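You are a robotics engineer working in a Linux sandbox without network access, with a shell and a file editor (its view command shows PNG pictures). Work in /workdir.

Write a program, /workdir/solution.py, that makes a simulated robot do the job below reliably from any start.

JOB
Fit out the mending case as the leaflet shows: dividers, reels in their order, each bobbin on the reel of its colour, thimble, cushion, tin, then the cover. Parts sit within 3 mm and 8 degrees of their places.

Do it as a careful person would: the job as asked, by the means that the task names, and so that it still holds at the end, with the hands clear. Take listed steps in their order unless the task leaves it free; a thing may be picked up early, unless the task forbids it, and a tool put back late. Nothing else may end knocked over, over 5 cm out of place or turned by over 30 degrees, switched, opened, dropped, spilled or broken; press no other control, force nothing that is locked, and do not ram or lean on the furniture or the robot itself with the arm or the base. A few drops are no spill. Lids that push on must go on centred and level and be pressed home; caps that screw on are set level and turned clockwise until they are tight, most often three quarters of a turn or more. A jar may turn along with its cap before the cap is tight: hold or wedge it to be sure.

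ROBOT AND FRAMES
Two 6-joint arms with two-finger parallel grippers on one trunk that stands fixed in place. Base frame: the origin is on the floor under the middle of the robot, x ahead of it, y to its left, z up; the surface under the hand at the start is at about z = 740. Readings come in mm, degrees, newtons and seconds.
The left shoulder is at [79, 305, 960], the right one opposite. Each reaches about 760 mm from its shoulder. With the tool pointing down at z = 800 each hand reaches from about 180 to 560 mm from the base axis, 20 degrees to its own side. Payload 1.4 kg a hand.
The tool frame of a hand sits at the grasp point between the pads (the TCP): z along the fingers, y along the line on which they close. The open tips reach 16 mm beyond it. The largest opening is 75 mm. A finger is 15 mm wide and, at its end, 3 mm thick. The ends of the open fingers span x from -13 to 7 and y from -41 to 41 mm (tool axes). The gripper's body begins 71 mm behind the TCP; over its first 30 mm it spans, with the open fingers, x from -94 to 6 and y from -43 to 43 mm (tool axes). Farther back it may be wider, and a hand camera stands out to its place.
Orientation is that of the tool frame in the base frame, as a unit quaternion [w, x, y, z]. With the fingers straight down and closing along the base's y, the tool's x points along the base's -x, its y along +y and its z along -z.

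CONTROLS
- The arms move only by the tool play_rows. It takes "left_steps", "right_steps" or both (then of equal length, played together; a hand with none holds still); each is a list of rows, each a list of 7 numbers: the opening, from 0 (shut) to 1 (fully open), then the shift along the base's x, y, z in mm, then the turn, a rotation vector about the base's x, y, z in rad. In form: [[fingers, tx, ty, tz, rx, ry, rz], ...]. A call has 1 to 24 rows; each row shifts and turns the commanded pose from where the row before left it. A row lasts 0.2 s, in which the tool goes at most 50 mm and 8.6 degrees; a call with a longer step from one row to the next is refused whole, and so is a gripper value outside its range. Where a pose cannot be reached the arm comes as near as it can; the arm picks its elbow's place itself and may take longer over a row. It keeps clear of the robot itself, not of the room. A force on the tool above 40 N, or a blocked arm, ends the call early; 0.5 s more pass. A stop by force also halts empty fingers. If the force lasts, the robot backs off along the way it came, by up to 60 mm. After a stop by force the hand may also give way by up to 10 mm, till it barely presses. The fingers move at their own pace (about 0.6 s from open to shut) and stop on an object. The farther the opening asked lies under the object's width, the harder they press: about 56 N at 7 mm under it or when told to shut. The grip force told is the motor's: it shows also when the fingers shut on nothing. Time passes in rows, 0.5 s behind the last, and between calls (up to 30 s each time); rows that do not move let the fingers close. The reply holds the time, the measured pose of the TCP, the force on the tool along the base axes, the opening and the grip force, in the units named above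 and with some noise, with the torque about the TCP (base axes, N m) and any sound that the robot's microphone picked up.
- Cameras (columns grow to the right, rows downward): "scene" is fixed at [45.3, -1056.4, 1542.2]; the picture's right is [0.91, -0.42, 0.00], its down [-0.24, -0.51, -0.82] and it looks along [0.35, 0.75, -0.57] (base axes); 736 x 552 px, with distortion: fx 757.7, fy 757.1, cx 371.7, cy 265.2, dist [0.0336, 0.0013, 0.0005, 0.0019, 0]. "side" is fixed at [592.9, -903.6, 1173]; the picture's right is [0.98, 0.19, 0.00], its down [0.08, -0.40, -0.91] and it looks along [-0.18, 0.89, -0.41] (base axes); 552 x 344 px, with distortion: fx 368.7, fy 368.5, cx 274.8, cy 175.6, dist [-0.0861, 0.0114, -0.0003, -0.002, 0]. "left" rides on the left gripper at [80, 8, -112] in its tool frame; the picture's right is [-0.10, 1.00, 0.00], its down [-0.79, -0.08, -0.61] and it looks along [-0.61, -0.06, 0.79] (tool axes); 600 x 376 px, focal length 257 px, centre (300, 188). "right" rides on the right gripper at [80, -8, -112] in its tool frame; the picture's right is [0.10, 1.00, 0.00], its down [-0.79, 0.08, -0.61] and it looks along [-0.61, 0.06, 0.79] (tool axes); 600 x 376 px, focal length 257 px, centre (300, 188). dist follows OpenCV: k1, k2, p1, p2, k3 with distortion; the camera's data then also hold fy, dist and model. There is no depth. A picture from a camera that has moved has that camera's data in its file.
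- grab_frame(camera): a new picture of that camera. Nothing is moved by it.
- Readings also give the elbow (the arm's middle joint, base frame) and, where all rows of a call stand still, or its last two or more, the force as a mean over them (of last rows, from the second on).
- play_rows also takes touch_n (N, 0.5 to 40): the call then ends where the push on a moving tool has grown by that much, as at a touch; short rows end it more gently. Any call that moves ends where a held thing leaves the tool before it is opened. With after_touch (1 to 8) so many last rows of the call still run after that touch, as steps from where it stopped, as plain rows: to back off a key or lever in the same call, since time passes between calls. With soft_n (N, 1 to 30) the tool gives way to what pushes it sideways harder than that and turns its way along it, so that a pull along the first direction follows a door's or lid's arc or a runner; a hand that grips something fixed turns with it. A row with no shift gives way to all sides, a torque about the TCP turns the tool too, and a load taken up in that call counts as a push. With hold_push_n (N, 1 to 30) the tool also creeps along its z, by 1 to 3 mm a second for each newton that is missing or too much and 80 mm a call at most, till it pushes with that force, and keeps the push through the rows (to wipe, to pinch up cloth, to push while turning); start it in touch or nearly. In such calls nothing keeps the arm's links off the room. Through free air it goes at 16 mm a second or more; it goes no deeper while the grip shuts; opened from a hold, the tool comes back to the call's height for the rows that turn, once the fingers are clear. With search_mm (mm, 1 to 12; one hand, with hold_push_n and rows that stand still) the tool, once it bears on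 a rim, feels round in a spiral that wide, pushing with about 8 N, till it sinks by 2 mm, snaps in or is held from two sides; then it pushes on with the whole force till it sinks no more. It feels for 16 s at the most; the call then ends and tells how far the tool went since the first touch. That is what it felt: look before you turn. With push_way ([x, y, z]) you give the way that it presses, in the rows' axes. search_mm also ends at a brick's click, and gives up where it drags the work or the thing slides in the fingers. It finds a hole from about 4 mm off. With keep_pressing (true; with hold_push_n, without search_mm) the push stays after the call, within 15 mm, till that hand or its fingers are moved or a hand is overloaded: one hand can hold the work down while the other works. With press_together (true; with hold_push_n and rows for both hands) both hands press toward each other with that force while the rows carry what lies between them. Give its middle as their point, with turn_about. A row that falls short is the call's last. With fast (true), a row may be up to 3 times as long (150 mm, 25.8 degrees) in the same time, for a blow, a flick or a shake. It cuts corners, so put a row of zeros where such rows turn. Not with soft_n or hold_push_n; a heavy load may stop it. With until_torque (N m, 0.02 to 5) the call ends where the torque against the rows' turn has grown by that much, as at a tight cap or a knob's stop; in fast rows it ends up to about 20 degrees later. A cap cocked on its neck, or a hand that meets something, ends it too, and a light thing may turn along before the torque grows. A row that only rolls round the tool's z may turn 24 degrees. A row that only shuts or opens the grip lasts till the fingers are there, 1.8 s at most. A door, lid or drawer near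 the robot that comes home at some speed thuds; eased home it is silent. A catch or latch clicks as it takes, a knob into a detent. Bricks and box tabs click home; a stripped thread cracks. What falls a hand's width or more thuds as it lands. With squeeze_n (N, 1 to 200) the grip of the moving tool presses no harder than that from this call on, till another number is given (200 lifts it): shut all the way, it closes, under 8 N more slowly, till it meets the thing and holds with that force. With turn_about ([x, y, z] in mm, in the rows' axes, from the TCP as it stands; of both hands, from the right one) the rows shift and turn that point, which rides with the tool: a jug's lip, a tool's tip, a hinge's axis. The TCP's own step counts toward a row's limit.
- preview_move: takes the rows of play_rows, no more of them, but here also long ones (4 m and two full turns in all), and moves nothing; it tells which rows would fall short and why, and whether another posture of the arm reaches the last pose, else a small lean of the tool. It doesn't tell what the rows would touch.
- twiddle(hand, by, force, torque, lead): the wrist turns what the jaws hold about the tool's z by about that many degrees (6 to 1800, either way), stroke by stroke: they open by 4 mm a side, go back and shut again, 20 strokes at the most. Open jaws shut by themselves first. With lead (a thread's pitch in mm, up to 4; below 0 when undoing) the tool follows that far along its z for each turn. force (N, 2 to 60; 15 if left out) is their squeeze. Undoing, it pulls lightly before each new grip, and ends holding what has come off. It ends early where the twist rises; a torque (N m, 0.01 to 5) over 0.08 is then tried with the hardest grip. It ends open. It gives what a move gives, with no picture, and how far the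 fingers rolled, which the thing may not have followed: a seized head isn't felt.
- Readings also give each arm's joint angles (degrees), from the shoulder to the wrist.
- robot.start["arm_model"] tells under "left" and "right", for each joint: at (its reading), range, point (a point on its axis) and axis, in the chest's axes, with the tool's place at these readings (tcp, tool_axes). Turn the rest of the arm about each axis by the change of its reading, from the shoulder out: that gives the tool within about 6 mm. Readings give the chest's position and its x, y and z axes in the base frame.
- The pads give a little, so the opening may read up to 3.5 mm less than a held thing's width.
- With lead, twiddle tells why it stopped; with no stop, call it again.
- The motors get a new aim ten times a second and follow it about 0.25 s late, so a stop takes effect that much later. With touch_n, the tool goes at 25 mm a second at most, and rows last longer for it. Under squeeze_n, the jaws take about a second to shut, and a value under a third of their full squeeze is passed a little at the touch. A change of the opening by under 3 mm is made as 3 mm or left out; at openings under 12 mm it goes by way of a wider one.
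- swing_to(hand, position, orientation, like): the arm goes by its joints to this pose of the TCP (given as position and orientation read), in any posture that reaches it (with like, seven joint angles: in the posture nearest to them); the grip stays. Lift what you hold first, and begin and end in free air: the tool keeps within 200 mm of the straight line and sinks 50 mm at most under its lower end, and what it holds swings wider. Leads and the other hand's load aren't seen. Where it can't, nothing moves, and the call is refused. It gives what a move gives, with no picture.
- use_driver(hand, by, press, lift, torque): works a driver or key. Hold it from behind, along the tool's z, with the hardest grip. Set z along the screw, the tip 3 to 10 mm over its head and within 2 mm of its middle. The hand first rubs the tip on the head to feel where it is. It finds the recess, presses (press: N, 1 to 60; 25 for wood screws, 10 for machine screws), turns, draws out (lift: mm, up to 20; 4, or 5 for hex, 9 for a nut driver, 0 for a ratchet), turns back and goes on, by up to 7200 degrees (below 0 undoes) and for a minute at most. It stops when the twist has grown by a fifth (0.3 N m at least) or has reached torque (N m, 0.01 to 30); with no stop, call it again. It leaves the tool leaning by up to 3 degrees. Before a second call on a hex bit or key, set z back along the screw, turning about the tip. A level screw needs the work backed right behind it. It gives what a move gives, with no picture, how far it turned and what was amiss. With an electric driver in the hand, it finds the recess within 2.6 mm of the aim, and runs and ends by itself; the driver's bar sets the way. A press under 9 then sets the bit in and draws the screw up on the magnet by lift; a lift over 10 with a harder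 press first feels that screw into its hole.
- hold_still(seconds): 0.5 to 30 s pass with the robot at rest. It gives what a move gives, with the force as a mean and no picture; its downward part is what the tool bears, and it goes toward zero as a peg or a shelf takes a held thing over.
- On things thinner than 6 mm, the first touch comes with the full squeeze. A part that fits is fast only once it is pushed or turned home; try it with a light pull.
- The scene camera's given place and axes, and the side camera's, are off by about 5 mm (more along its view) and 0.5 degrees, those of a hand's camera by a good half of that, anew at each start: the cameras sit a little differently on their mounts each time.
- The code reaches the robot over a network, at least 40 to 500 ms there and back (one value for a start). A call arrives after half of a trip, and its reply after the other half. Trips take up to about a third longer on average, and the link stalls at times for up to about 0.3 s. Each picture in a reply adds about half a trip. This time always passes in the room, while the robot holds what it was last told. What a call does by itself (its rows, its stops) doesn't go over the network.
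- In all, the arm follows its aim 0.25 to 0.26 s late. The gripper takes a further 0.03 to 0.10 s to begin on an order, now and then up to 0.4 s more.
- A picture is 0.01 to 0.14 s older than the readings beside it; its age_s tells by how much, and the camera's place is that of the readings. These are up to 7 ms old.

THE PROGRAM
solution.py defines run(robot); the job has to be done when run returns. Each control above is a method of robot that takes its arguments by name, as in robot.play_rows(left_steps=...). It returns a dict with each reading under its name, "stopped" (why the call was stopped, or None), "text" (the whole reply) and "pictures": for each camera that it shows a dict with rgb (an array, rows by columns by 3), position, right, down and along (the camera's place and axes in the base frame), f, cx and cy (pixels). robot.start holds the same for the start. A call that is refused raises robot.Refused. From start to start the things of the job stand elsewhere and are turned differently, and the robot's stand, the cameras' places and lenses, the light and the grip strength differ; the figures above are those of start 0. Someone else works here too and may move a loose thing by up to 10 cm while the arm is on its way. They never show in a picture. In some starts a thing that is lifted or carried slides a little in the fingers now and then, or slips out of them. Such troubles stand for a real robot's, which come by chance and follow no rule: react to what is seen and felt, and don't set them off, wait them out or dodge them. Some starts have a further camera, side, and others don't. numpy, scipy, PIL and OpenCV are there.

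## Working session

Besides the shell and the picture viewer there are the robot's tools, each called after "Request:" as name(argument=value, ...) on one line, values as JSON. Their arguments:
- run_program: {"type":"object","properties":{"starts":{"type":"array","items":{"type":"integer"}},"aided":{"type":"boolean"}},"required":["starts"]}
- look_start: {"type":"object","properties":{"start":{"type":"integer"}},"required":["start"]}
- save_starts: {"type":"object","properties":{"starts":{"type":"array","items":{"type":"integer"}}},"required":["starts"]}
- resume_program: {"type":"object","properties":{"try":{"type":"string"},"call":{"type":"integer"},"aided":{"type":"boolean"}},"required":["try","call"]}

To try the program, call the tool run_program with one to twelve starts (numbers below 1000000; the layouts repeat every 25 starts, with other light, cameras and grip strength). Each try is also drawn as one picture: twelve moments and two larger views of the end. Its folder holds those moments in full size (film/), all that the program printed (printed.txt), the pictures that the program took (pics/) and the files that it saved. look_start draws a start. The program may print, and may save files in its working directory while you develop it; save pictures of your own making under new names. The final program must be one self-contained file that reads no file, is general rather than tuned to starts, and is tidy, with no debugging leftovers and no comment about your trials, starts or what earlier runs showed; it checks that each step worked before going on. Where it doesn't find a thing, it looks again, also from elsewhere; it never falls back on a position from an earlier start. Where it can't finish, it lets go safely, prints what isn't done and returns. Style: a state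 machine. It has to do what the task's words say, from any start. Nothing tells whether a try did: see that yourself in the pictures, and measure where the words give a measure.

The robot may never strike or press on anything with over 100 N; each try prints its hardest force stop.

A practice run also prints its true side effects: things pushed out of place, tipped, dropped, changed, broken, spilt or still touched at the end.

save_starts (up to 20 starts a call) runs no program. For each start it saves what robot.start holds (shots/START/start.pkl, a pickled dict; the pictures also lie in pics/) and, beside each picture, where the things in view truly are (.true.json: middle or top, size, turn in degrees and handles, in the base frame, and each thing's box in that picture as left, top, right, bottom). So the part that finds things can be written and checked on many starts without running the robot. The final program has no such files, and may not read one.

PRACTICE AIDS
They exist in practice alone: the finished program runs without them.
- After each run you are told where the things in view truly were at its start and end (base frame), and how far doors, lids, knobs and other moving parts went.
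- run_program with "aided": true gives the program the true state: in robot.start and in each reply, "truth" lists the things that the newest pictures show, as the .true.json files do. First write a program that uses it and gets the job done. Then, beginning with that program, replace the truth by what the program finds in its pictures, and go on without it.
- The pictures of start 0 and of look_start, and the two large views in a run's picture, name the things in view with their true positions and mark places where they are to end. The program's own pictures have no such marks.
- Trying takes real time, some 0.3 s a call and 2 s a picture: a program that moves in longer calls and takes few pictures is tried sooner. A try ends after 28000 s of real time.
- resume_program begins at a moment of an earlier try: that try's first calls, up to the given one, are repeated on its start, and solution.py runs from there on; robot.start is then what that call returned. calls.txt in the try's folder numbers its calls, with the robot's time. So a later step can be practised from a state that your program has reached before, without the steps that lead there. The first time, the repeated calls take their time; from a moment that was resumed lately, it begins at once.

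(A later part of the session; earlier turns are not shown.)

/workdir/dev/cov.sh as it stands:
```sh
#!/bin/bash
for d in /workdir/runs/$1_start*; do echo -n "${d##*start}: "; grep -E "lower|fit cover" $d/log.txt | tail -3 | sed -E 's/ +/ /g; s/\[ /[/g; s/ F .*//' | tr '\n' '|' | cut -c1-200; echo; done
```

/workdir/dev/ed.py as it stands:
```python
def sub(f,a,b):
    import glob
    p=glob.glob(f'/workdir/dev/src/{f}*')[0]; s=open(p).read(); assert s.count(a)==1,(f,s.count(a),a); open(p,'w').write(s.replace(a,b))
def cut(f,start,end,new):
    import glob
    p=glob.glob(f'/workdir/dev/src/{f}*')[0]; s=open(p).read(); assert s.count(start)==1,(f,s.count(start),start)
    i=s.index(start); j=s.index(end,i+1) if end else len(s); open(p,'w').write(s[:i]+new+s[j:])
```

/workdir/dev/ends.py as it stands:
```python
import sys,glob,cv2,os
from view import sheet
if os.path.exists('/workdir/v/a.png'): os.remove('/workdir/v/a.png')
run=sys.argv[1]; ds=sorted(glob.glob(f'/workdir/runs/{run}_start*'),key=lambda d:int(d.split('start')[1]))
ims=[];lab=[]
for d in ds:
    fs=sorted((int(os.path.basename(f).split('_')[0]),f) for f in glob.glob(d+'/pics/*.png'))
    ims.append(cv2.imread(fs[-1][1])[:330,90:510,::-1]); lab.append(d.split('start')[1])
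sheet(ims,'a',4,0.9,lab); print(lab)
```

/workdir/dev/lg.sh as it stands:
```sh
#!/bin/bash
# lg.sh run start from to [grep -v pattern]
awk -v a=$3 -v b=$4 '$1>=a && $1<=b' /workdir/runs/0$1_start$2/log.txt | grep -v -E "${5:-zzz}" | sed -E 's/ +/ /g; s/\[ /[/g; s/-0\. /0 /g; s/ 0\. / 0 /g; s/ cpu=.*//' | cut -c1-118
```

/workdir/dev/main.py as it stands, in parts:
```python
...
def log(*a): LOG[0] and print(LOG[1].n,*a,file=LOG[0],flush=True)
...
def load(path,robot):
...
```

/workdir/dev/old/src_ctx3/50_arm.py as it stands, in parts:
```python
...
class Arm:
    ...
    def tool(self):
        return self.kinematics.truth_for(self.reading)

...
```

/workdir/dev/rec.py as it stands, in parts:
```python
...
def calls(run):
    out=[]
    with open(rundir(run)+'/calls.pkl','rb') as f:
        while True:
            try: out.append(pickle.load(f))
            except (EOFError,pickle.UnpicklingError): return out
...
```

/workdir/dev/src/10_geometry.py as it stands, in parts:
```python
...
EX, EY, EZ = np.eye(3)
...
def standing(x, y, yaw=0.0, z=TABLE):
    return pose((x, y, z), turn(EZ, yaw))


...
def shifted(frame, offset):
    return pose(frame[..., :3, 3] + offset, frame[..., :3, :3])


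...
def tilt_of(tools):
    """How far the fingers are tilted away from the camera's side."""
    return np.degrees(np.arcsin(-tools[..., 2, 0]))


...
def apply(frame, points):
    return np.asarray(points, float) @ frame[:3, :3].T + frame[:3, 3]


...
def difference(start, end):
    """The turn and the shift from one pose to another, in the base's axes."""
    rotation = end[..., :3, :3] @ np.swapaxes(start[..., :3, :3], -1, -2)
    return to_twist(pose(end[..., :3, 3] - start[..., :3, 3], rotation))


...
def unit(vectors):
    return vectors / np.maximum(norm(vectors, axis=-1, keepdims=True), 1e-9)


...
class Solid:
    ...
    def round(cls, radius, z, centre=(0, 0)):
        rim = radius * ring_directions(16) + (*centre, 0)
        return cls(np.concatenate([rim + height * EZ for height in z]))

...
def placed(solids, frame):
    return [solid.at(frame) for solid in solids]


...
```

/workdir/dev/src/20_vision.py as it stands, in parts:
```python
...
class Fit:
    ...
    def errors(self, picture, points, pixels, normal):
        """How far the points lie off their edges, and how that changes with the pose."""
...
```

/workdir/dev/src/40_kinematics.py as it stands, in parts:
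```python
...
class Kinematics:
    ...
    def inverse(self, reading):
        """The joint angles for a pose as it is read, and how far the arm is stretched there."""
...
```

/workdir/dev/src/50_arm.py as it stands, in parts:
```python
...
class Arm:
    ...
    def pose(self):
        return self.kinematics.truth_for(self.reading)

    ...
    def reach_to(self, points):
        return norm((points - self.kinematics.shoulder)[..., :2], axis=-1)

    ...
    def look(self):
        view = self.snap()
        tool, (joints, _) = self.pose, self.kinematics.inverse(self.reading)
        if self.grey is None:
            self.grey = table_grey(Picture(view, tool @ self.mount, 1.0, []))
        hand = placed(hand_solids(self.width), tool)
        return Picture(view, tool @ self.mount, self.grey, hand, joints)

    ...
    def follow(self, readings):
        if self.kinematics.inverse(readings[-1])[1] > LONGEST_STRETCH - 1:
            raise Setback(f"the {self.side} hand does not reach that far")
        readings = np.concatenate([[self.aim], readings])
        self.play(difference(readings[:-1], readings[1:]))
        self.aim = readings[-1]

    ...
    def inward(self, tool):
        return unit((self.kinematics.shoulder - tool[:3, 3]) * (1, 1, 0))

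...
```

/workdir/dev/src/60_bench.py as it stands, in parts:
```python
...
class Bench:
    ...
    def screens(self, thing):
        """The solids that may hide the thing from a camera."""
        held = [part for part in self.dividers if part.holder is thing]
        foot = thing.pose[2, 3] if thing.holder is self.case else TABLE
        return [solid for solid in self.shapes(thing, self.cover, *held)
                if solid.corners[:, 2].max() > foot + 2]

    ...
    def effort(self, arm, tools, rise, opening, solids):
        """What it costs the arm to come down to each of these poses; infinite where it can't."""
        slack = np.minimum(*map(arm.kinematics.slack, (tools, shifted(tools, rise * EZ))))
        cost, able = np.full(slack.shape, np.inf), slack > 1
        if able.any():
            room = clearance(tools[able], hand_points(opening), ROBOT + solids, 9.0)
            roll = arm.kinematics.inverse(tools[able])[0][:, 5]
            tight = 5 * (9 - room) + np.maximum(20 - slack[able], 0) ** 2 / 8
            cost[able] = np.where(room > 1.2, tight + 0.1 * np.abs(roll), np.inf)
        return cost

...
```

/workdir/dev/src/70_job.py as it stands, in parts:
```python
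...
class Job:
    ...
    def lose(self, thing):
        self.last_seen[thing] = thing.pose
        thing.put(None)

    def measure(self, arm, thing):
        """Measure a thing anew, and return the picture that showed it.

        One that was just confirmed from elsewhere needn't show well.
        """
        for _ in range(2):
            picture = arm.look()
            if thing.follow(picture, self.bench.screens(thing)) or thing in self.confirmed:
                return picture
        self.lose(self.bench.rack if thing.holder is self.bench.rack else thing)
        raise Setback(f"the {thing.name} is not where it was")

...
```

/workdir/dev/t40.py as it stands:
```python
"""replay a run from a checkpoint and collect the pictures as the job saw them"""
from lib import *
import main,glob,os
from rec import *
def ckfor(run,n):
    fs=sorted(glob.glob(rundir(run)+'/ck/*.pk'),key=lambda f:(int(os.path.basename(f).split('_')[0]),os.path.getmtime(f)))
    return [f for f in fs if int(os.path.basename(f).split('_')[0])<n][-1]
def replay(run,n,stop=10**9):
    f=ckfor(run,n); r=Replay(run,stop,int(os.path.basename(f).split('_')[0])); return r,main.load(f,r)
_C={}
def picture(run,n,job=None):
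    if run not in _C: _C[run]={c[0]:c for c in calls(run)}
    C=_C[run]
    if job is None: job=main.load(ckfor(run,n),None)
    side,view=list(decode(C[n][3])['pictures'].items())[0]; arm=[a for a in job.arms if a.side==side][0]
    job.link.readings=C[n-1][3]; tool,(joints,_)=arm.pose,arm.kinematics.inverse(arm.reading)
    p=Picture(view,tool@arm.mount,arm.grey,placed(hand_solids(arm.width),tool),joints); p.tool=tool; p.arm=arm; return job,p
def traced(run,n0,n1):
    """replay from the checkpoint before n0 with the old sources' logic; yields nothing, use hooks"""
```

```bash
cd /workdir/dev; cat > t92.py <<'E'
from t40 import *
import sys
def rd(r,side):
    w,x,y,z=r[side+'_orientation']; return pose(np.array(r[side+'_position'],float),Rotation.from_quat([x,y,z,w]).as_matrix())
for run in sys.argv[1:]:
    C=calls(run); M={'left':np.array([80,8,-112.]),'right':np.array([80,-8,-112.])}; out=[]
    for a,b,c in zip(C,C[1:],C[2:]):
        if c[1]=='grab_frame' and b[1]=='hold_still' and 'time' in a[3]:
            side,v=list(c[3]['pictures'].items())[0]
            out.append((c[0],side[0],norm(apply(rd(b[3],side),M[side])-v['position']),norm(rd(b[3],side)[:3,3]-rd(a[3],side)[:3,3])))
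    d=np.array([o[2] for o in out]); e=np.array([o[3] for o in out])
    print(run,len(d),np.percentile(d,[50,90,99]).round(2),np.percentile(e,[50,90,99]).round(2),[(n,s,round(x,1)) for n,s,x,y in out if x>0.55][:14])
    if '037' in run: print([(n,round(x,2),round(y,1)) for n,s,x,y in out])
E
python t92.py 037_start79 035_start79 035_start65 035_start90 034_start54 034_start46 026_start29 | sed 's/np.float64//g'
```

```text
037_start79 8 [1.08 1.47 1.66] [2.86 4.35 5.61] [(432, 'l', (1.1)), (437, 'l', (1.1)), (442, 'l', (1.4)), (447, 'l', (1.3)), (452, 'l', (0.6)), (457, 'l', (1.0)), (462, 'l', (1.0)), (467, 'l', (1.7))]
[(432, (1.06), (1.5)), (437, (1.11), (3.8)), (442, (1.37), (1.0)), (447, (1.26), (3.3)), (452, (0.6), (1.0)), (457, (1.03), (3.5)), (462, (1.01), (2.5)), (467, (1.68), (5.8))]
035_start79 238 [1.22 1.52 1.69] [0.36 1.65 5.78] [(2, 'r', (1.5)), (8, 'l', (0.9)), (14, 'r', (1.5)), (17, 'r', (1.4)), (20, 'r', (1.4)), (23, 'r', (1.4)), (26, 'r', (1.3)), (29, 'r', (1.3)), (32, 'r', (1.4)), (36, 'l', (1.1)), (39, 'l', (1.1)), (42, 'l', (1.3)), (45, 'l', (1.0)), (48, 'l', (1.1))]
035_start65 187 [1.   1.22 1.42] [0.33 0.95 1.6 ] [(2, 'r', (1.1)), (7, 'r', (1.1)), (10, 'r', (1.2)), (13, 'r', (1.1)), (16, 'r', (0.8)), (19, 'r', (1.1)), (22, 'r', (0.9)), (25, 'r', (0.9)), (29, 'l', (0.8)), (32, 'l', (1.2)), (35, 'l', (1.4)), (38, 'l', (0.9)), (41, 'l', (1.0)), (44, 'l', (1.3))]
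035_start90 209 [1.18 1.45 1.69] [0.33 1.03 2.06] [(2, 'r', (1.2)), (7, 'r', (1.0)), (10, 'r', (1.1)), (13, 'r', (1.3)), (16, 'r', (0.9)), (19, 'r', (1.3)), (22, 'r', (0.9)), (25, 'r', (1.2)), (29, 'l', (1.1)), (32, 'l', (1.4)), (35, 'l', (1.0)), (38, 'l', (1.5)), (41, 'l', (1.3)), (44, 'l', (1.4))]
034_start54 228 [0.99 1.23 1.35] [0.37 1.5  2.83] [(2, 'r', (1.0)), (8, 'r', (0.8)), (11, 'r', (1.1)), (14, 'r', (0.8)), (17, 'r', (0.9)), (20, 'r', (0.9)), (23, 'r', (0.8)), (26, 'r', (1.3)), (30, 'l', (1.0)), (33, 'l', (0.9)), (36, 'l', (1.3)), (39, 'l', (0.7)), (42, 'l', (1.3)), (45, 'l', (0.7))]
034_start46 197 [1.18 1.47 1.63] [0.24 0.87 2.34] [(2, 'r', (1.4)), (8, 'r', (1.2)), (11, 'r', (1.3)), (14, 'r', (1.5)), (17, 'r', (1.0)), (20, 'r', (1.1)), (23, 'r', (1.0)), (26, 'r', (1.4)), (30, 'l', (1.0)), (33, 'l', (0.9)), (36, 'l', (1.1)), (39, 'l', (1.0)), (42, 'l', (1.5)), (45, 'l', (1.3))]
026_start29 213 [1.01 1.24 1.51] [0.3  1.54 3.24] [(2, 'r', (1.2)), (8, 'r', (1.2)), (11, 'r', (0.9)), (14, 'r', (1.0)), (17, 'r', (1.3)), (20, 'r', (1.0)), (23, 'r', (0.8)), (26, 'r', (1.2)), (30, 'l', (0.9)), (33, 'l', (0.9)), (36, 'l', (0.8)), (39, 'l', (1.1)), (42, 'l', (1.2)), (45, 'l', (0.9))]
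```

```bash
cd /workdir/dev; cat > t92.py <<'E'
from t40 import *
import sys
def rd(r,side):
    w,x,y,z=r[side+'_orientation']; return pose(np.array(r[side+'_position'],float),Rotation.from_quat([x,y,z,w]).as_matrix())
for run in sys.argv[1:]:
    C=calls(run); out=[]
    for a,b,c in zip(C,C[1:],C[2:]):
        if c[1]=='grab_frame' and b[1]=='hold_still':
            side,v=list(c[3]['pictures'].items())[0]
            out.append((c[0],side[0],apply(inv(rd(b[3],side)),np.array(v['position'])),norm(rd(b[3],side)[:3,3]-rd(a[3],side)[:3,3]) if 'time' in a[3] else 0))
    M={s:np.median([o[2] for o in out if o[1]==s],0) for s in {o[1] for o in out}}
    d=np.array([norm(o[2]-M[o[1]]) for o in out]); e=np.array([o[3] for o in out])
    print(run,len(d),np.percentile(d,[50,90,99]).round(2),[(o[0],o[1],float(round(x,1)),float(round(o[3],1))) for o,x in zip(out,d) if x>0.6 or '037' in run][:24])
E
python t92.py 037_start79 035_start79 035_start65 035_start90 034_start54 034_start46 026_start29 | tr -d "',"
```

```text
037_start79 16 [0.28 0.54 0.86] [(432 l 0.1 1.5) (434 l 0.3 0.0) (437 l 0.1 3.8) (439 l 0.2 0.0) (442 l 0.3 1.0) (444 l 0.1 0.0) (447 l 0.6 3.3) (449 l 0.2 0.0) (452 l 0.5 1.0) (454 l 0.3 0.0) (457 l 0.4 3.5) (459 l 0.4 0.0) (462 l 0.2 2.5) (464 l 0.2 0.0) (467 l 0.9 5.8) (469 l 0.1 0.0)]
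035_start79 240 [0.51 1.22 1.65] [(42 l 0.6 0.9) (45 l 0.8 0.7) (60 l 0.7 0.7) (66 l 0.8 0.9) (69 l 0.6 0.8) (75 l 0.7 0.7) (78 l 0.6 2.4) (128 r 0.8 0.1) (175 l 0.7 0.2) (178 l 0.7 0.2) (181 l 0.9 0.1) (186 l 0.8 0.5) (190 l 1.5 0.3) (193 l 1.5 0.2) (201 l 1.7 0.2) (204 l 1.3 1.2) (210 l 1.1 0.8) (214 l 1.3 0.0) (220 l 1.0 0.3) (225 l 1.2 11.8) (232 l 1.3 0.6) (236 l 1.2 1.1) (239 l 1.2 1.2) (246 l 1.0 0.2)]
035_start65 188 [0.38 0.82 1.26] [(35 l 1.1 0.5) (44 l 0.9 0.4) (59 l 0.6 0.6) (62 l 0.7 0.5) (74 l 0.8 0.9) (99 r 0.6 0.2) (102 r 0.9 0.5) (135 l 0.6 1.0) (142 l 0.8 0.8) (145 l 1.3 0.3) (152 l 0.9 0.6) (161 l 0.8 0.0) (173 l 0.9 0.5) (179 l 0.7 0.9) (183 l 1.2 0.1) (186 l 1.0 0.2) (193 l 1.4 0.9) (196 l 0.7 0.2) (205 l 0.7 0.1) (211 l 0.7 0.8) (218 l 1.1 0.6) (221 l 1.0 0.1) (228 l 1.1 0.3) (231 l 0.6 0.3)]
035_start90 210 [0.4  0.89 1.54] [(2 r 0.8 0.1) (13 r 0.9 0.2) (35 l 0.7 0.6) (41 l 0.9 0.3) (44 l 1.1 0.7) (50 l 1.0 2.7) (59 l 0.8 0.3) (74 l 0.9 0.8) (90 r 0.7 0.4) (102 r 0.7 0.4) (156 l 1.3 1.4) (159 l 1.6 0.6) (166 l 1.3 0.8) (169 l 0.8 0.2) (173 l 0.8 0.1) (179 l 1.1 0.1) (185 l 0.8 0.5) (191 l 1.2 0.6) (195 l 1.2 0.4) (198 l 1.4 0.0) (205 l 1.0 0.1) (208 l 0.6 1.0) (212 l 0.8 0.1) (218 l 0.7 0.0)]
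034_start54 229 [0.38 0.88 1.15] [(36 l 0.7 0.5) (42 l 1.0 1.1) (45 l 0.7 0.2) (63 l 0.6 0.3) (75 l 0.8 0.4) (162 l 0.9 0.2) (165 l 1.1 0.4) (168 l 0.8 1.2) (171 l 0.8 0.3) (176 l 0.9 0.2) (180 l 1.1 0.7) (183 l 0.8 0.6) (190 l 1.1 1.2) (193 l 1.0 0.6) (196 l 1.0 0.3) (199 l 0.9 0.1) (205 l 1.1 0.2) (211 l 0.8 1.2) (218 l 0.9 0.4) (221 l 0.9 0.2) (227 l 1.3 0.1) (248 l 0.6 0.2) (255 l 1.0 0.2) (258 l 1.5 0.1)]
034_start46 198 [0.44 1.02 1.84] [(14 r 0.7 0.3) (30 l 0.6 0.7) (36 l 1.1 0.5) (42 l 0.9 0.2) (45 l 1.1 0.6) (60 l 0.9 0.5) (72 l 0.7 0.8) (75 l 1.0 0.7) (88 r 0.7 0.5) (103 r 1.1 0.5) (108 l 0.6 0.9) (111 l 0.6 0.7) (132 l 1.0 0.0) (135 l 1.0 0.6) (140 l 1.1 0.1) (143 l 0.8 0.3) (146 l 1.3 0.4) (151 l 1.0 0.1) (155 l 1.6 0.8) (158 l 1.8 0.7) (164 l 1.5 0.1) (168 l 0.9 0.2) (174 l 0.9 0.0) (180 l 0.8 0.2)]
026_start29 214 [0.45 0.91 1.4 ] [(2 r 0.6 0.1) (36 l 0.7 0.3) (42 l 0.7 0.9) (45 l 0.7 0.2) (60 l 0.9 1.0) (75 l 0.8 0.4) (88 r 0.8 0.5) (103 r 0.6 0.4) (169 l 0.9 0.4) (172 l 1.1 0.7) (177 l 1.2 0.3) (181 l 1.2 0.1) (184 l 1.3 0.1) (190 l 1.0 0.4) (193 l 1.0 0.1) (197 l 1.1 0.2) (201 l 0.8 0.1) (207 l 0.8 0.6) (213 l 0.6 0.6) (220 l 1.2 0.7) (223 l 1.2 0.5) (229 l 1.5 0.2) (241 l 0.8 0.1) (253 l 0.7 0.9)]
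```

```bash
cd /workdir/dev; python - <<'E'
from ed import *
cut('70','    def measure(self, arm, thing):','        self.lose(self.bench.rack if','''    def measure(self, arm, thing):
        """Measure a thing anew, twice if it isn't as expected, and return the picture.

        One that was just confirmed from elsewhere needn't show well.
        """
        for allowed in (4, np.inf):
            before, picture = thing.pose, arm.look()
            seen = thing.follow(picture, self.bench.screens(thing)) or thing in self.confirmed
            if seen and norm(difference(before, thing.pose)[3:]) < allowed:
                return picture
''')
E
./lg.sh 35 98 596 660 "STATE PLAN|RECOVER|fit case" | head -50; echo; ./lg.sh 35 79 936 1000 "STATE PLAN|RECOVER|fit case" | head -40
```

```text
598 STATE CHECK t=823
600 fit blue bobbin 3 0.86 43 [0 -0.5 0 0.1 -0.1 0.5]
600 PRINT in place: blue bobbin
600 PRINT PLAN: no way was found to move the green bobbin
600 STATE SEARCH t=824
607 found green bobbin [705.7 29.3 740. ] 0.0
607 STATE PICK green bobbin left tilt 55 cost 125 from [706. 29.] yaw -30 to [540. 100.] yaw -30 seat False t=839
611 fit green bobbin 3 0.98 62 [0 0 0 2.8 -0.1 -1.9]
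611 fit green bobbin 3 0.98 62 [0 0 0 2.8 -0.1 -1.9]
614 fit green bobbin 3 0.40 22 [0 0 0. 0 0 -0.1]
614 fit green bobbin 3 0.99 54 [0 0 0 2.1 0.8 -1.4]
616 hold green bobbin [0.1 -0.2 0.1 -1.6 0.9 0.1] F [0.5 0.7 1. ] w 19.6
620 fit green bobbin 3 0.69 28 [0. 0.5 0 0.9 0 1.1]
620 fit green bobbin 3 0.23 11 [0 0 0. 0 0 0.1]
620 fit green bobbin 3 0.16 8 [0 0 0 -0.4 0 -1. ]
620 STATE SET_DOWN t=858
623 fit green bobbin 3 0.89 39 [0. 0.8 0 0.9 0 -0.2]
623 fit green bobbin 3 0.00 0 [0. 0 0 0 0 -0.]
623 fit green bobbin 3 0.00 0 [0 0 0 0 0 -0.]
630 fit green bobbin 3 0.12 7 [0. 0 0 0 -1. 0.1]
630 fit green bobbin 3 0.12 7 [0. 0 0 0 -1. 0.1]
630 fit green bobbin 5 0.12 7 [0. 0 0 0 -1. 0.1]
630 fit green bobbin 5 0.12 7 [0. 0 0 0 -1. 0.1]
630 PRINT SET_DOWN: the green bobbin is not where it was
631 STATE SEARCH t=873
637 found green bobbin [536.3 99.1 740. ] 0.0
637 STATE PICK green bobbin left tilt 15 cost 36 from [536. 99.] yaw -30 to [30. 33.] yaw -30 seat True t=881
641 fit green bobbin 3 1.00 60 [0 0 0 0.1 2.9 0.1]
644 fit green bobbin 3 1.00 66 [0 0 0. -0.4 -0.1 0.2]
646 hold green bobbin [0 -0.1 0.1 0.5 0.3 -1.4] F [0.7 0.2 0.3] w 19.6
650 fit green bobbin 3 0.83 41 [0. 0 0 0.5 -0.2 -0.1]
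650 fit green bobbin 3 0.08 4 [0 0 0 -0.5 0 -0.4]
650 fit green bobbin 3 0.25 14 [0. -0.1 0 -0.9 0 -0.5]
650 STATE SEAT t=898
653 fit green bobbin 3 0.82 40 [0. 0 0 0 0. -0.]
653 fit green bobbin 3 0.10 5 [0 0 0 0.8 0.2 0.3]
653 fit green bobbin 3 0.17 9 [0. -0.1 0 -1.1 0.1 -0.6]
657 sight 1.7 [0. 0.1 0.2 -0.8 1.5 -2.3] F [2.4 -1.3 -0.5] w 19.6
660 sight 1.4 [0. -0.1 0.2 0.2 1.4 -1.2] F [-0.3 0.6 0 ] w 19.6

936 STATE CHECK t=982
938 fit tin 3 0.80 89 [-0.5 0.6 0 -0.2 0.5 -0.2]
938 PRINT in place: tin
938 STATE PICK cover left tilt 73 cost 242 from [803. 399.] yaw -105 to [660. 300.] yaw -90 seat False t=983
943 fit cover 5 0.40 71 [0.1 0 -1.1 -4.5 -5.8 -0.9]
943 fit cover 5 0.41 71 [0.1 0 -1.1 -4.6 -5.7 -0.9]
943 PRINT PICK: the cover is not where it was
943 STATE SEARCH t=995
949 found cover [807.9 420.1 737.1] 75.0
949 STATE PICK cover left tilt 79 cost 264 from [808. 420.] yaw -105 to [660. 300.] yaw -90 seat False t=1002
953 fit cover 5 1.00 87 [0 0 0 1.6 -4.4 -2.6]
956 fit cover 5 1.00 151 [0. 0 0 0.1 -1.3 -1.3]
960 hold cover [0 0.5 -0.2 -1. -0.6 -2.6] F [2.9 -0.5 0.6] w 24.6
964 fit cover 5 0.40 27 [0. 0.1 -0.7 0.1 -0.2 0 ]
964 fit cover 5 0.09 6 [0 0 0 0.1 -0.1 -0.1]
964 fit cover 5 0.11 7 [0. 0 0 -0.1 0.1 0.1]
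964 STATE SET_DOWN t=1018
967 fit cover 5 0.38 26 [0. 0.2 -1. -0.1 0 0. ]
967 fit cover 5 0.05 3 [0. 0 0 0 0 0.]
967 fit cover 5 0.03 2 [0 0 0.1 0 0 0 ]
974 fit cover 5 0.91 166 [-0.1 0.1 -0.2 2.7 0.2 0.7]
974 STATE PICK cover left tilt 60 cost 116 from [661. 297.] yaw -90 to [560. -200.] yaw -165 seat False t=1028
978 fit cover 5 0.77 174 [0. -0.1 -0.3 -3.2 3. -1.4]
981 fit cover 5 0.71 189 [0 0.1 -0.9 -0.6 1.3 -1.1]
984 hold cover [-0.1 -0.2 0 0.8 0.3 0.1] F [0.5 -0.2 1. ] w 24.5
988 fit cover 5 0.76 102 [-0.5 0.3 -0.1 0 -1.5 -0.6]
988 fit cover 5 0.62 95 [0.4 0.3 0.6 -0.5 0.9 1.7]
988 fit cover 5 0.27 41 [0 0 -0.1 0.2 -0.3 -0.5]
988 STATE SET_DOWN t=1042
991 fit cover 5 0.74 85 [-0.1 0 0.2 0.4 -0.7 0.2]
991 fit cover 5 0.64 99 [0.8 0.2 1.1 -0.9 2.4 2.6]
991 fit cover 5 0.13 20 [0 -0.2 0.4 0.3 0 -0.4]
998 fit cover 5 0.72 142 [0 0 -0.2 -1.4 1.6 0.2]
998 STATE PICK cover right tilt 25 cost 32 from [562. -201.] yaw -166 to [0. 0.] yaw 0 seat True t=1055
```

```bash
cd /workdir/dev; cat > t93.py <<'E'
from t40 import *
import re
def limit(job,arm,part,start):
    b=job.bench; out=unit((start[:3,3]-arm.kinematics.shoulder)*(1,1,0)); best=None
    for d in np.arange(-12,25,1.):
        src=shifted(start,d*out); turns=part.turns if isinstance(part,Cover) else standing(0,0,np.arange(0,360,15),0)
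        grips=part.grips[tilt_of(part.grips)>49]
        take=b.effort(arm,src@turns[:,None]@grips,HOVER,part.opening,placed(part.solids,src)+[TABLE_TOP])
        if np.isfinite(take).any(): best=d
    return best
for run,name in (('035_start65','black bobbin'),('035_start90','black bobbin'),('034_start40','black bobbin'),('035_start73','green bobbin'),('035_start98','green bobbin'),('034_start48','green bobbin'),('035_start79','cover'),('034_start54','cover'),('026_start29','cover')):
    n=[int(l.split()[0]) for l in open(f'/workdir/runs/{run}/log.txt') if 'STATE PLAN' in l][0]
    job=main.load(f'/workdir/runs/{run}/ck/{n}_PLAN.pk',None); part=[p for p in job.bench.parts if p.name==name][0]
    arm=min(job.arms,key=lambda a:a.reach_to(part.pose[:3,3]))
    print(run,name,arm.side,part.pose[:3,3].round(),round(arm.reach_to(part.pose[:3,3])),'spare',limit(job,arm,part,part.pose),arm.kinematics.errors[:6].round(1))
E
python t93.py; cat src/35_hand.py
```

```text
035_start65 black bobbin right [ 750. -269.  740.] 691 spare 17.0 [-1.2  1.1  0.3  2.2  0.9 -0.8]
035_start90 black bobbin right [ 750. -270.  740.] 691 spare 17.0 [-1.2  1.1  0.2  2.4  0.9 -1. ]
034_start40 black bobbin right [ 749. -271.  740.] 690 spare 18.0 [-1.3  0.8  0.6  2.2  0.8 -0.6]
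035_start73 green bobbin left [709.  29. 740.] 703 spare -3.0 [-1.3 -0.3 -0.5 -1.6 -0.6  1.3]
035_start98 green bobbin left [713.  26. 740.] 708 spare -5.0 [-1.5  0.  -0.8 -1.5 -0.5  1.7]
034_start48 green bobbin left [714.  27. 740.] 709 spare -5.0 [-1.4 -0.1 -0.6 -1.6 -0.7  1.9]
035_start79 cover left [803. 399. 740.] 749 spare 18.0 [ 0.4  0.9 -0.4  5.  -0.3 -0.6]
034_start54 cover left [797. 415. 738.] 746 spare 20.0 [ 0.5  0.6  0.9  4.3 -0.1 -1.5]
026_start29 cover left [739. 168. 740.] 692 spare 24.0 [ 0.   1.6 -0.6  5.1 -0.2 -1.5]
# ---------------------------------------------------------------- the hand, in its tool frame

FULL_OPENING, FINGERTIP = 75.0, 16.0
FINGER_SECTIONS = ((16, -6, 3), (0, -21, 5), (-30, -46, 15), (-55, -95, 29), (-72, -95, 29))
FINGERS = [[Solid([(x, side * y, z) for z, back, thickness in sections
                   for x in (back, 7.5) for y in (0, thickness)])
            for sections in (FINGER_SECTIONS[:3], FINGER_SECTIONS[2:])] for side in (-1, 1)]
PALM = Solid.box((-96, 12), (-58, 58), (-105, -55))
WRIST_BODY = [Solid.round(36, (-135, -100), (-44, 0)), Solid.round(84, (-205, -130), (-44, 0)),
              Solid.round(50, (-280, -205), (-44, 0)),
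              Solid.box((-10, 80), (-14, 14), (-130, -114)),
              Solid.box((-11, 11), (-22, 22), (-21, 2)).at(pose((80, 0, -112), turn(EY, -37.7)))]
FINGER_POINTS = [np.concatenate([tip.surface(5), root.surface(11)]) for tip, root in FINGERS]
BODY_POINTS = np.concatenate([solid.surface(18) for solid in (PALM, *WRIST_BODY)])


def hand_solids(opening):
    return [PALM] + [solid.at(pose(side * opening / 2 * EY))
                     for side, finger in zip((-1, 1), FINGERS) for solid in finger]


def hand_points(opening):
    return np.concatenate([BODY_POINTS, *(finger + side * opening / 2 * EY
                                          for side, finger in zip((-1, 1), FINGER_POINTS))])


def finger_outline():
    """The edges of the open fingers as the hand's own camera sees them."""
    outer = ((10, 2.37), (5, 3.28), (0, 4.2), (-10, 5.78), (-20, 9.21), (-30, 13.56),
             (-40, 17.7), (-50, 21.82))
    inner = ((8, -13.59), (3, -18.11), (-4, -22.8), (-12, -27.78), (-20, -32.86), (-30, -39.21))
    edges = []
    for side in (-1, 1):
        pad = np.array([1.8, side * FULL_OPENING / 2, -1.5])
        for corners, inward, step in (
                ([(6, side * y, z) for z, y in outer], -side * EY, 2.1),
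                ([(x, 0, z) for z, x in inner], EX, 2.1),
                ([(6, side * y, 12.95) for y in (0.8, 2.0)], -EZ, 0.4)):
            edges += [line(pad + a, pad + b, inward, -BRIGHT, (-EZ,), step)
                      for a, b in itertools.pairwise(corners)]
    return Model(edges)
```

```bash
cd /workdir/dev; grep -A8 "PICK green bobbin left tilt 5" ../runs/035_start73/log.txt | sed -E 's/ +/ /g' | cut -c1-130; cat > t82.py <<'E'
from t40 import *
import re
for run in ('035_start73','035_start98'):
    n=[int(l.split()[0]) for l in open(f'/workdir/runs/{run}/log.txt') if 'hold green bobbin' in l][0]
    C={c[0]:c for c in calls(run)}; job=main.load(ckfor(run,n),None); arm=job.move.arm
    for m in range(n-4,n+2):
        r=C[m][3]
        if 'time' in r and C[m][1]!='grab_frame':
            job.link.readings=r; print(run,m,r['left_joint angles'],r['left_ft_force'],round(float(arm.kinematics.inverse(arm.reading)[1]),1),round(arm.reach_to(apply(arm.pose,PINCH)),1))
    print(tilt_of(job.move.part.grips),apply(job.move.grip,PINCH))
E
python t82.py
```

```text
590 STATE PICK green bobbin left tilt 55 cost 128 from [709. 29.] yaw -30 to [540. 100.] yaw -30 seat False t=690 cpu=42
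595 fit green bobbin 3 0.94 62 [-0. -0. -0. 2.4 2.5 -0.5]
595 fit green bobbin 3 0.94 62 [-0. -0. -0. 2.4 2.5 -0.4]
598 fit green bobbin 3 0.95 53 [-0. -0. -0. 1.8 1.5 -1.5]
598 fit green bobbin 3 0.95 53 [-0. -0. -0. 1.9 1.5 -1. ]
601 hold green bobbin [-0.2 -0.4 0.1 -1.5 1.3 -0.7] F [ 2.6 -0.8 -0.7] w 19.8
605 fit green bobbin 3 1.00 13 [-0. 0.1 0. 0.1 0.1 0.7]
605 fit green bobbin 3 0.01 0 [ 0. -0. -0. -0. -0. -0.]
605 fit green bobbin 3 0.25 12 [-0. 0. 0. 0.1 0. 0.4]
035_start73 597 [19.6, 82.0, 0.0, 30.9, 14.8, 82.1, -3.6] [-2.4, -0.2, 1.0] 510.6 705.7
035_start73 599 [19.5, 84.5, 0.0, 31.6, 11.2, 82.0, -3.7] [4.0, -2.0, -0.9] 510.1 705.8
035_start73 600 [19.4, 84.2, 0.0, 32.5, 10.7, 81.9, -3.8] [-1.5, 0.0, 0.9] 509.4 704.5
035_start73 601 [19.4, 84.3, 0.0, 32.8, 9.8, 81.9, -3.7] [2.6, -0.8, -0.7] 509.5 706.2
035_start73 602 [19.4, 83.5, 0.0, 32.1, 11.7, 81.9, -3.7] [4.4, -1.2, -1.8] 509.7 705.7
[ 5.  10.  15.  20.  25.  30.  35.  40.  45.  50.  53.  54.5] [0.   0.   8.89]
035_start98 612 [19.8, 81.5, 0.0, 31.6, 14.9, 82.5, -3.1] [-3.2, 0.4, 0.5] 509.9 702.3
035_start98 613 [19.8, 81.5, 0.0, 31.6, 14.9, 82.5, -3.1] [-2.2, 0.7, 1.0] 509.9 702.3
035_start98 615 [19.7, 84.6, 0.0, 31.1, 12.4, 82.5, -3.2] [-7.4, 2.0, 2.4] 510.3 702.0
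035_start98 616 [19.8, 84.6, 0.0, 31.3, 11.7, 82.5, -3.3] [0.5, 0.7, 1.0] 510.1 703.3
035_start98 617 [19.8, 84.2, 0.0, 30.1, 13.5, 82.5, -3.3] [-0.4, -0.5, -1.3] 510.6 703.3
[ 5.  10.  15.  20.  25.  30.  35.  40.  45.  50.  53.  54.5] [0.   0.   8.89]
```

```bash
cd /workdir/dev; grep -n "def shifted" -A6 src/10_geometry.py; python - <<'E'
from ed import *
sub('50','return unit((self.kinematics.shoulder - tool[:3, 3]) * (1, 1, 0))','return unit((self.kinematics.shoulder - tool[..., :3, 3]) * (1, 1, 0))')
sub('60','''        """What it costs the arm to come down to each of these poses; infinite where it can't."""
        slack = np.minimum(*map(arm.kinematics.slack, (tools, shifted(tools, rise * EZ))))
''','''        """What it costs the arm to come down to each of these poses; infinite where it can't.

        At full stretch it may stop a little short.
        """
        short = shifted(tools, 4 * arm.inward(tools))
        slack = np.minimum(*map(arm.kinematics.slack, (short, shifted(short, rise * EZ))))
''')
E
python t93.py | cut -c1-80; (python t30.py "range(0,9)" > /tmp/p1 & python t30.py "range(9,17)" > /tmp/p2 & python t30.py "range(17,25)" > /tmp/p3; wait); cat /tmp/p1 /tmp/p2 /tmp/p3 | awk '{print $1, $NF, (index($0,"SETBACK")?"SETBACK":""), gsub(/PULL/,""), gsub(/clear/,""), gsub(/~/,"")}' | tr '\n' ';'; nproc
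cat cfg.json
```

```text
30:def shifted(frame, offset):
31-    return pose(frame[..., :3, 3] + offset, frame[..., :3, :3])
32-
33-
34-def bearing(vectors):
35-    return np.degrees(np.arctan2(vectors[..., 1], vectors[..., 0]))
36-
035_start65 black bobbin right [ 750. -269.  740.] 691 spare 21.0 [-1.2  1.1  0.
035_start90 black bobbin right [ 750. -270.  740.] 691 spare 21.0 [-1.2  1.1  0.
034_start40 black bobbin right [ 749. -271.  740.] 690 spare 22.0 [-1.3  0.8  0.
035_start73 green bobbin left [709.  29. 740.] 703 spare 1.0 [-1.3 -0.3 -0.5 -1.
035_start98 green bobbin left [713.  26. 740.] 708 spare -1.0 [-1.5  0.  -0.8 -1
034_start48 green bobbin left [714.  27. 740.] 709 spare -1.0 [-1.4 -0.1 -0.6 -1
035_start79 cover left [803. 399. 740.] 749 spare 22.0 [ 0.4  0.9 -0.4  5.  -0.3
034_start54 cover left [797. 415. 738.] 746 spare 24.0 [ 0.5  0.6  0.9  4.3 -0.1
026_start29 cover left [739. 168. 740.] 692 spare 24.0 [ 0.   1.6 -0.6  5.1 -0.2
0 cco:l25/32  1 1 2;1 cco:l20/26  0 0 1;2 cco:l20/24  0 0 0;3 cco:l15/27  1 5 2;4 cco:r25/31  1 2 6;5 cco:l20/31  2 5 3;6 cco:r20/24  1 1 2;7 cco:l25/34  1 2 0;8 cco:r25/33  1 2 3;9 cco:l20/25  1 4 1;10 cco:l20/24  1 2 2;11 cco:l25/37  1 3 1;12 cco:l20/26  1 5 2;13 cco:l10/21  1 2 3;14 cco:l20/30  1 0 1;15 cco:r25/33  1 1 4;16 cco:l15/27  1 0 1;17 cco:r20/25  1 4 2;18 cco:l25/29  1 2 3;19 cco:l25/57  1 1 4;20 cco:l25/59  1 1 0;21 cco:l20/24  1 1 3;22 cco:l25/69  1 1 0;23 cco:l20/23  1 2 3;24 cco:l25/42  1 0 0;2
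{"until":"job.link.readings[\"time\"]>1700 or sum(job.setbacks.values())>9"}
```

```bash
cd /workdir; ls runs | tail -20; cat dev/cfg.json; head -c 600 solution.py; wc -l dev/src/*.py
```

```text
034_start45
034_start46
034_start47
034_start48
034_start49
034_start54
035_start55
035_start56
035_start57
035_start58
035_start60
035_start62
035_start65
035_start67
035_start73
035_start79
035_start90
035_start98
036_start79
037_start79
{"until":"job.link.readings[\"time\"]>1700 or sum(job.setbacks.values())>9"}
import sys
sys.path.insert(0,'/workdir/dev')
from main import run
   13 dev/src/00_head.py
  160 dev/src/10_geometry.py
  235 dev/src/20_vision.py
   93 dev/src/30_models.py
   41 dev/src/35_hand.py
  114 dev/src/40_kinematics.py
   83 dev/src/45_search.py
  365 dev/src/47_things.py
  201 dev/src/50_arm.py
  253 dev/src/60_bench.py
  385 dev/src/70_job.py
 1943 total
```

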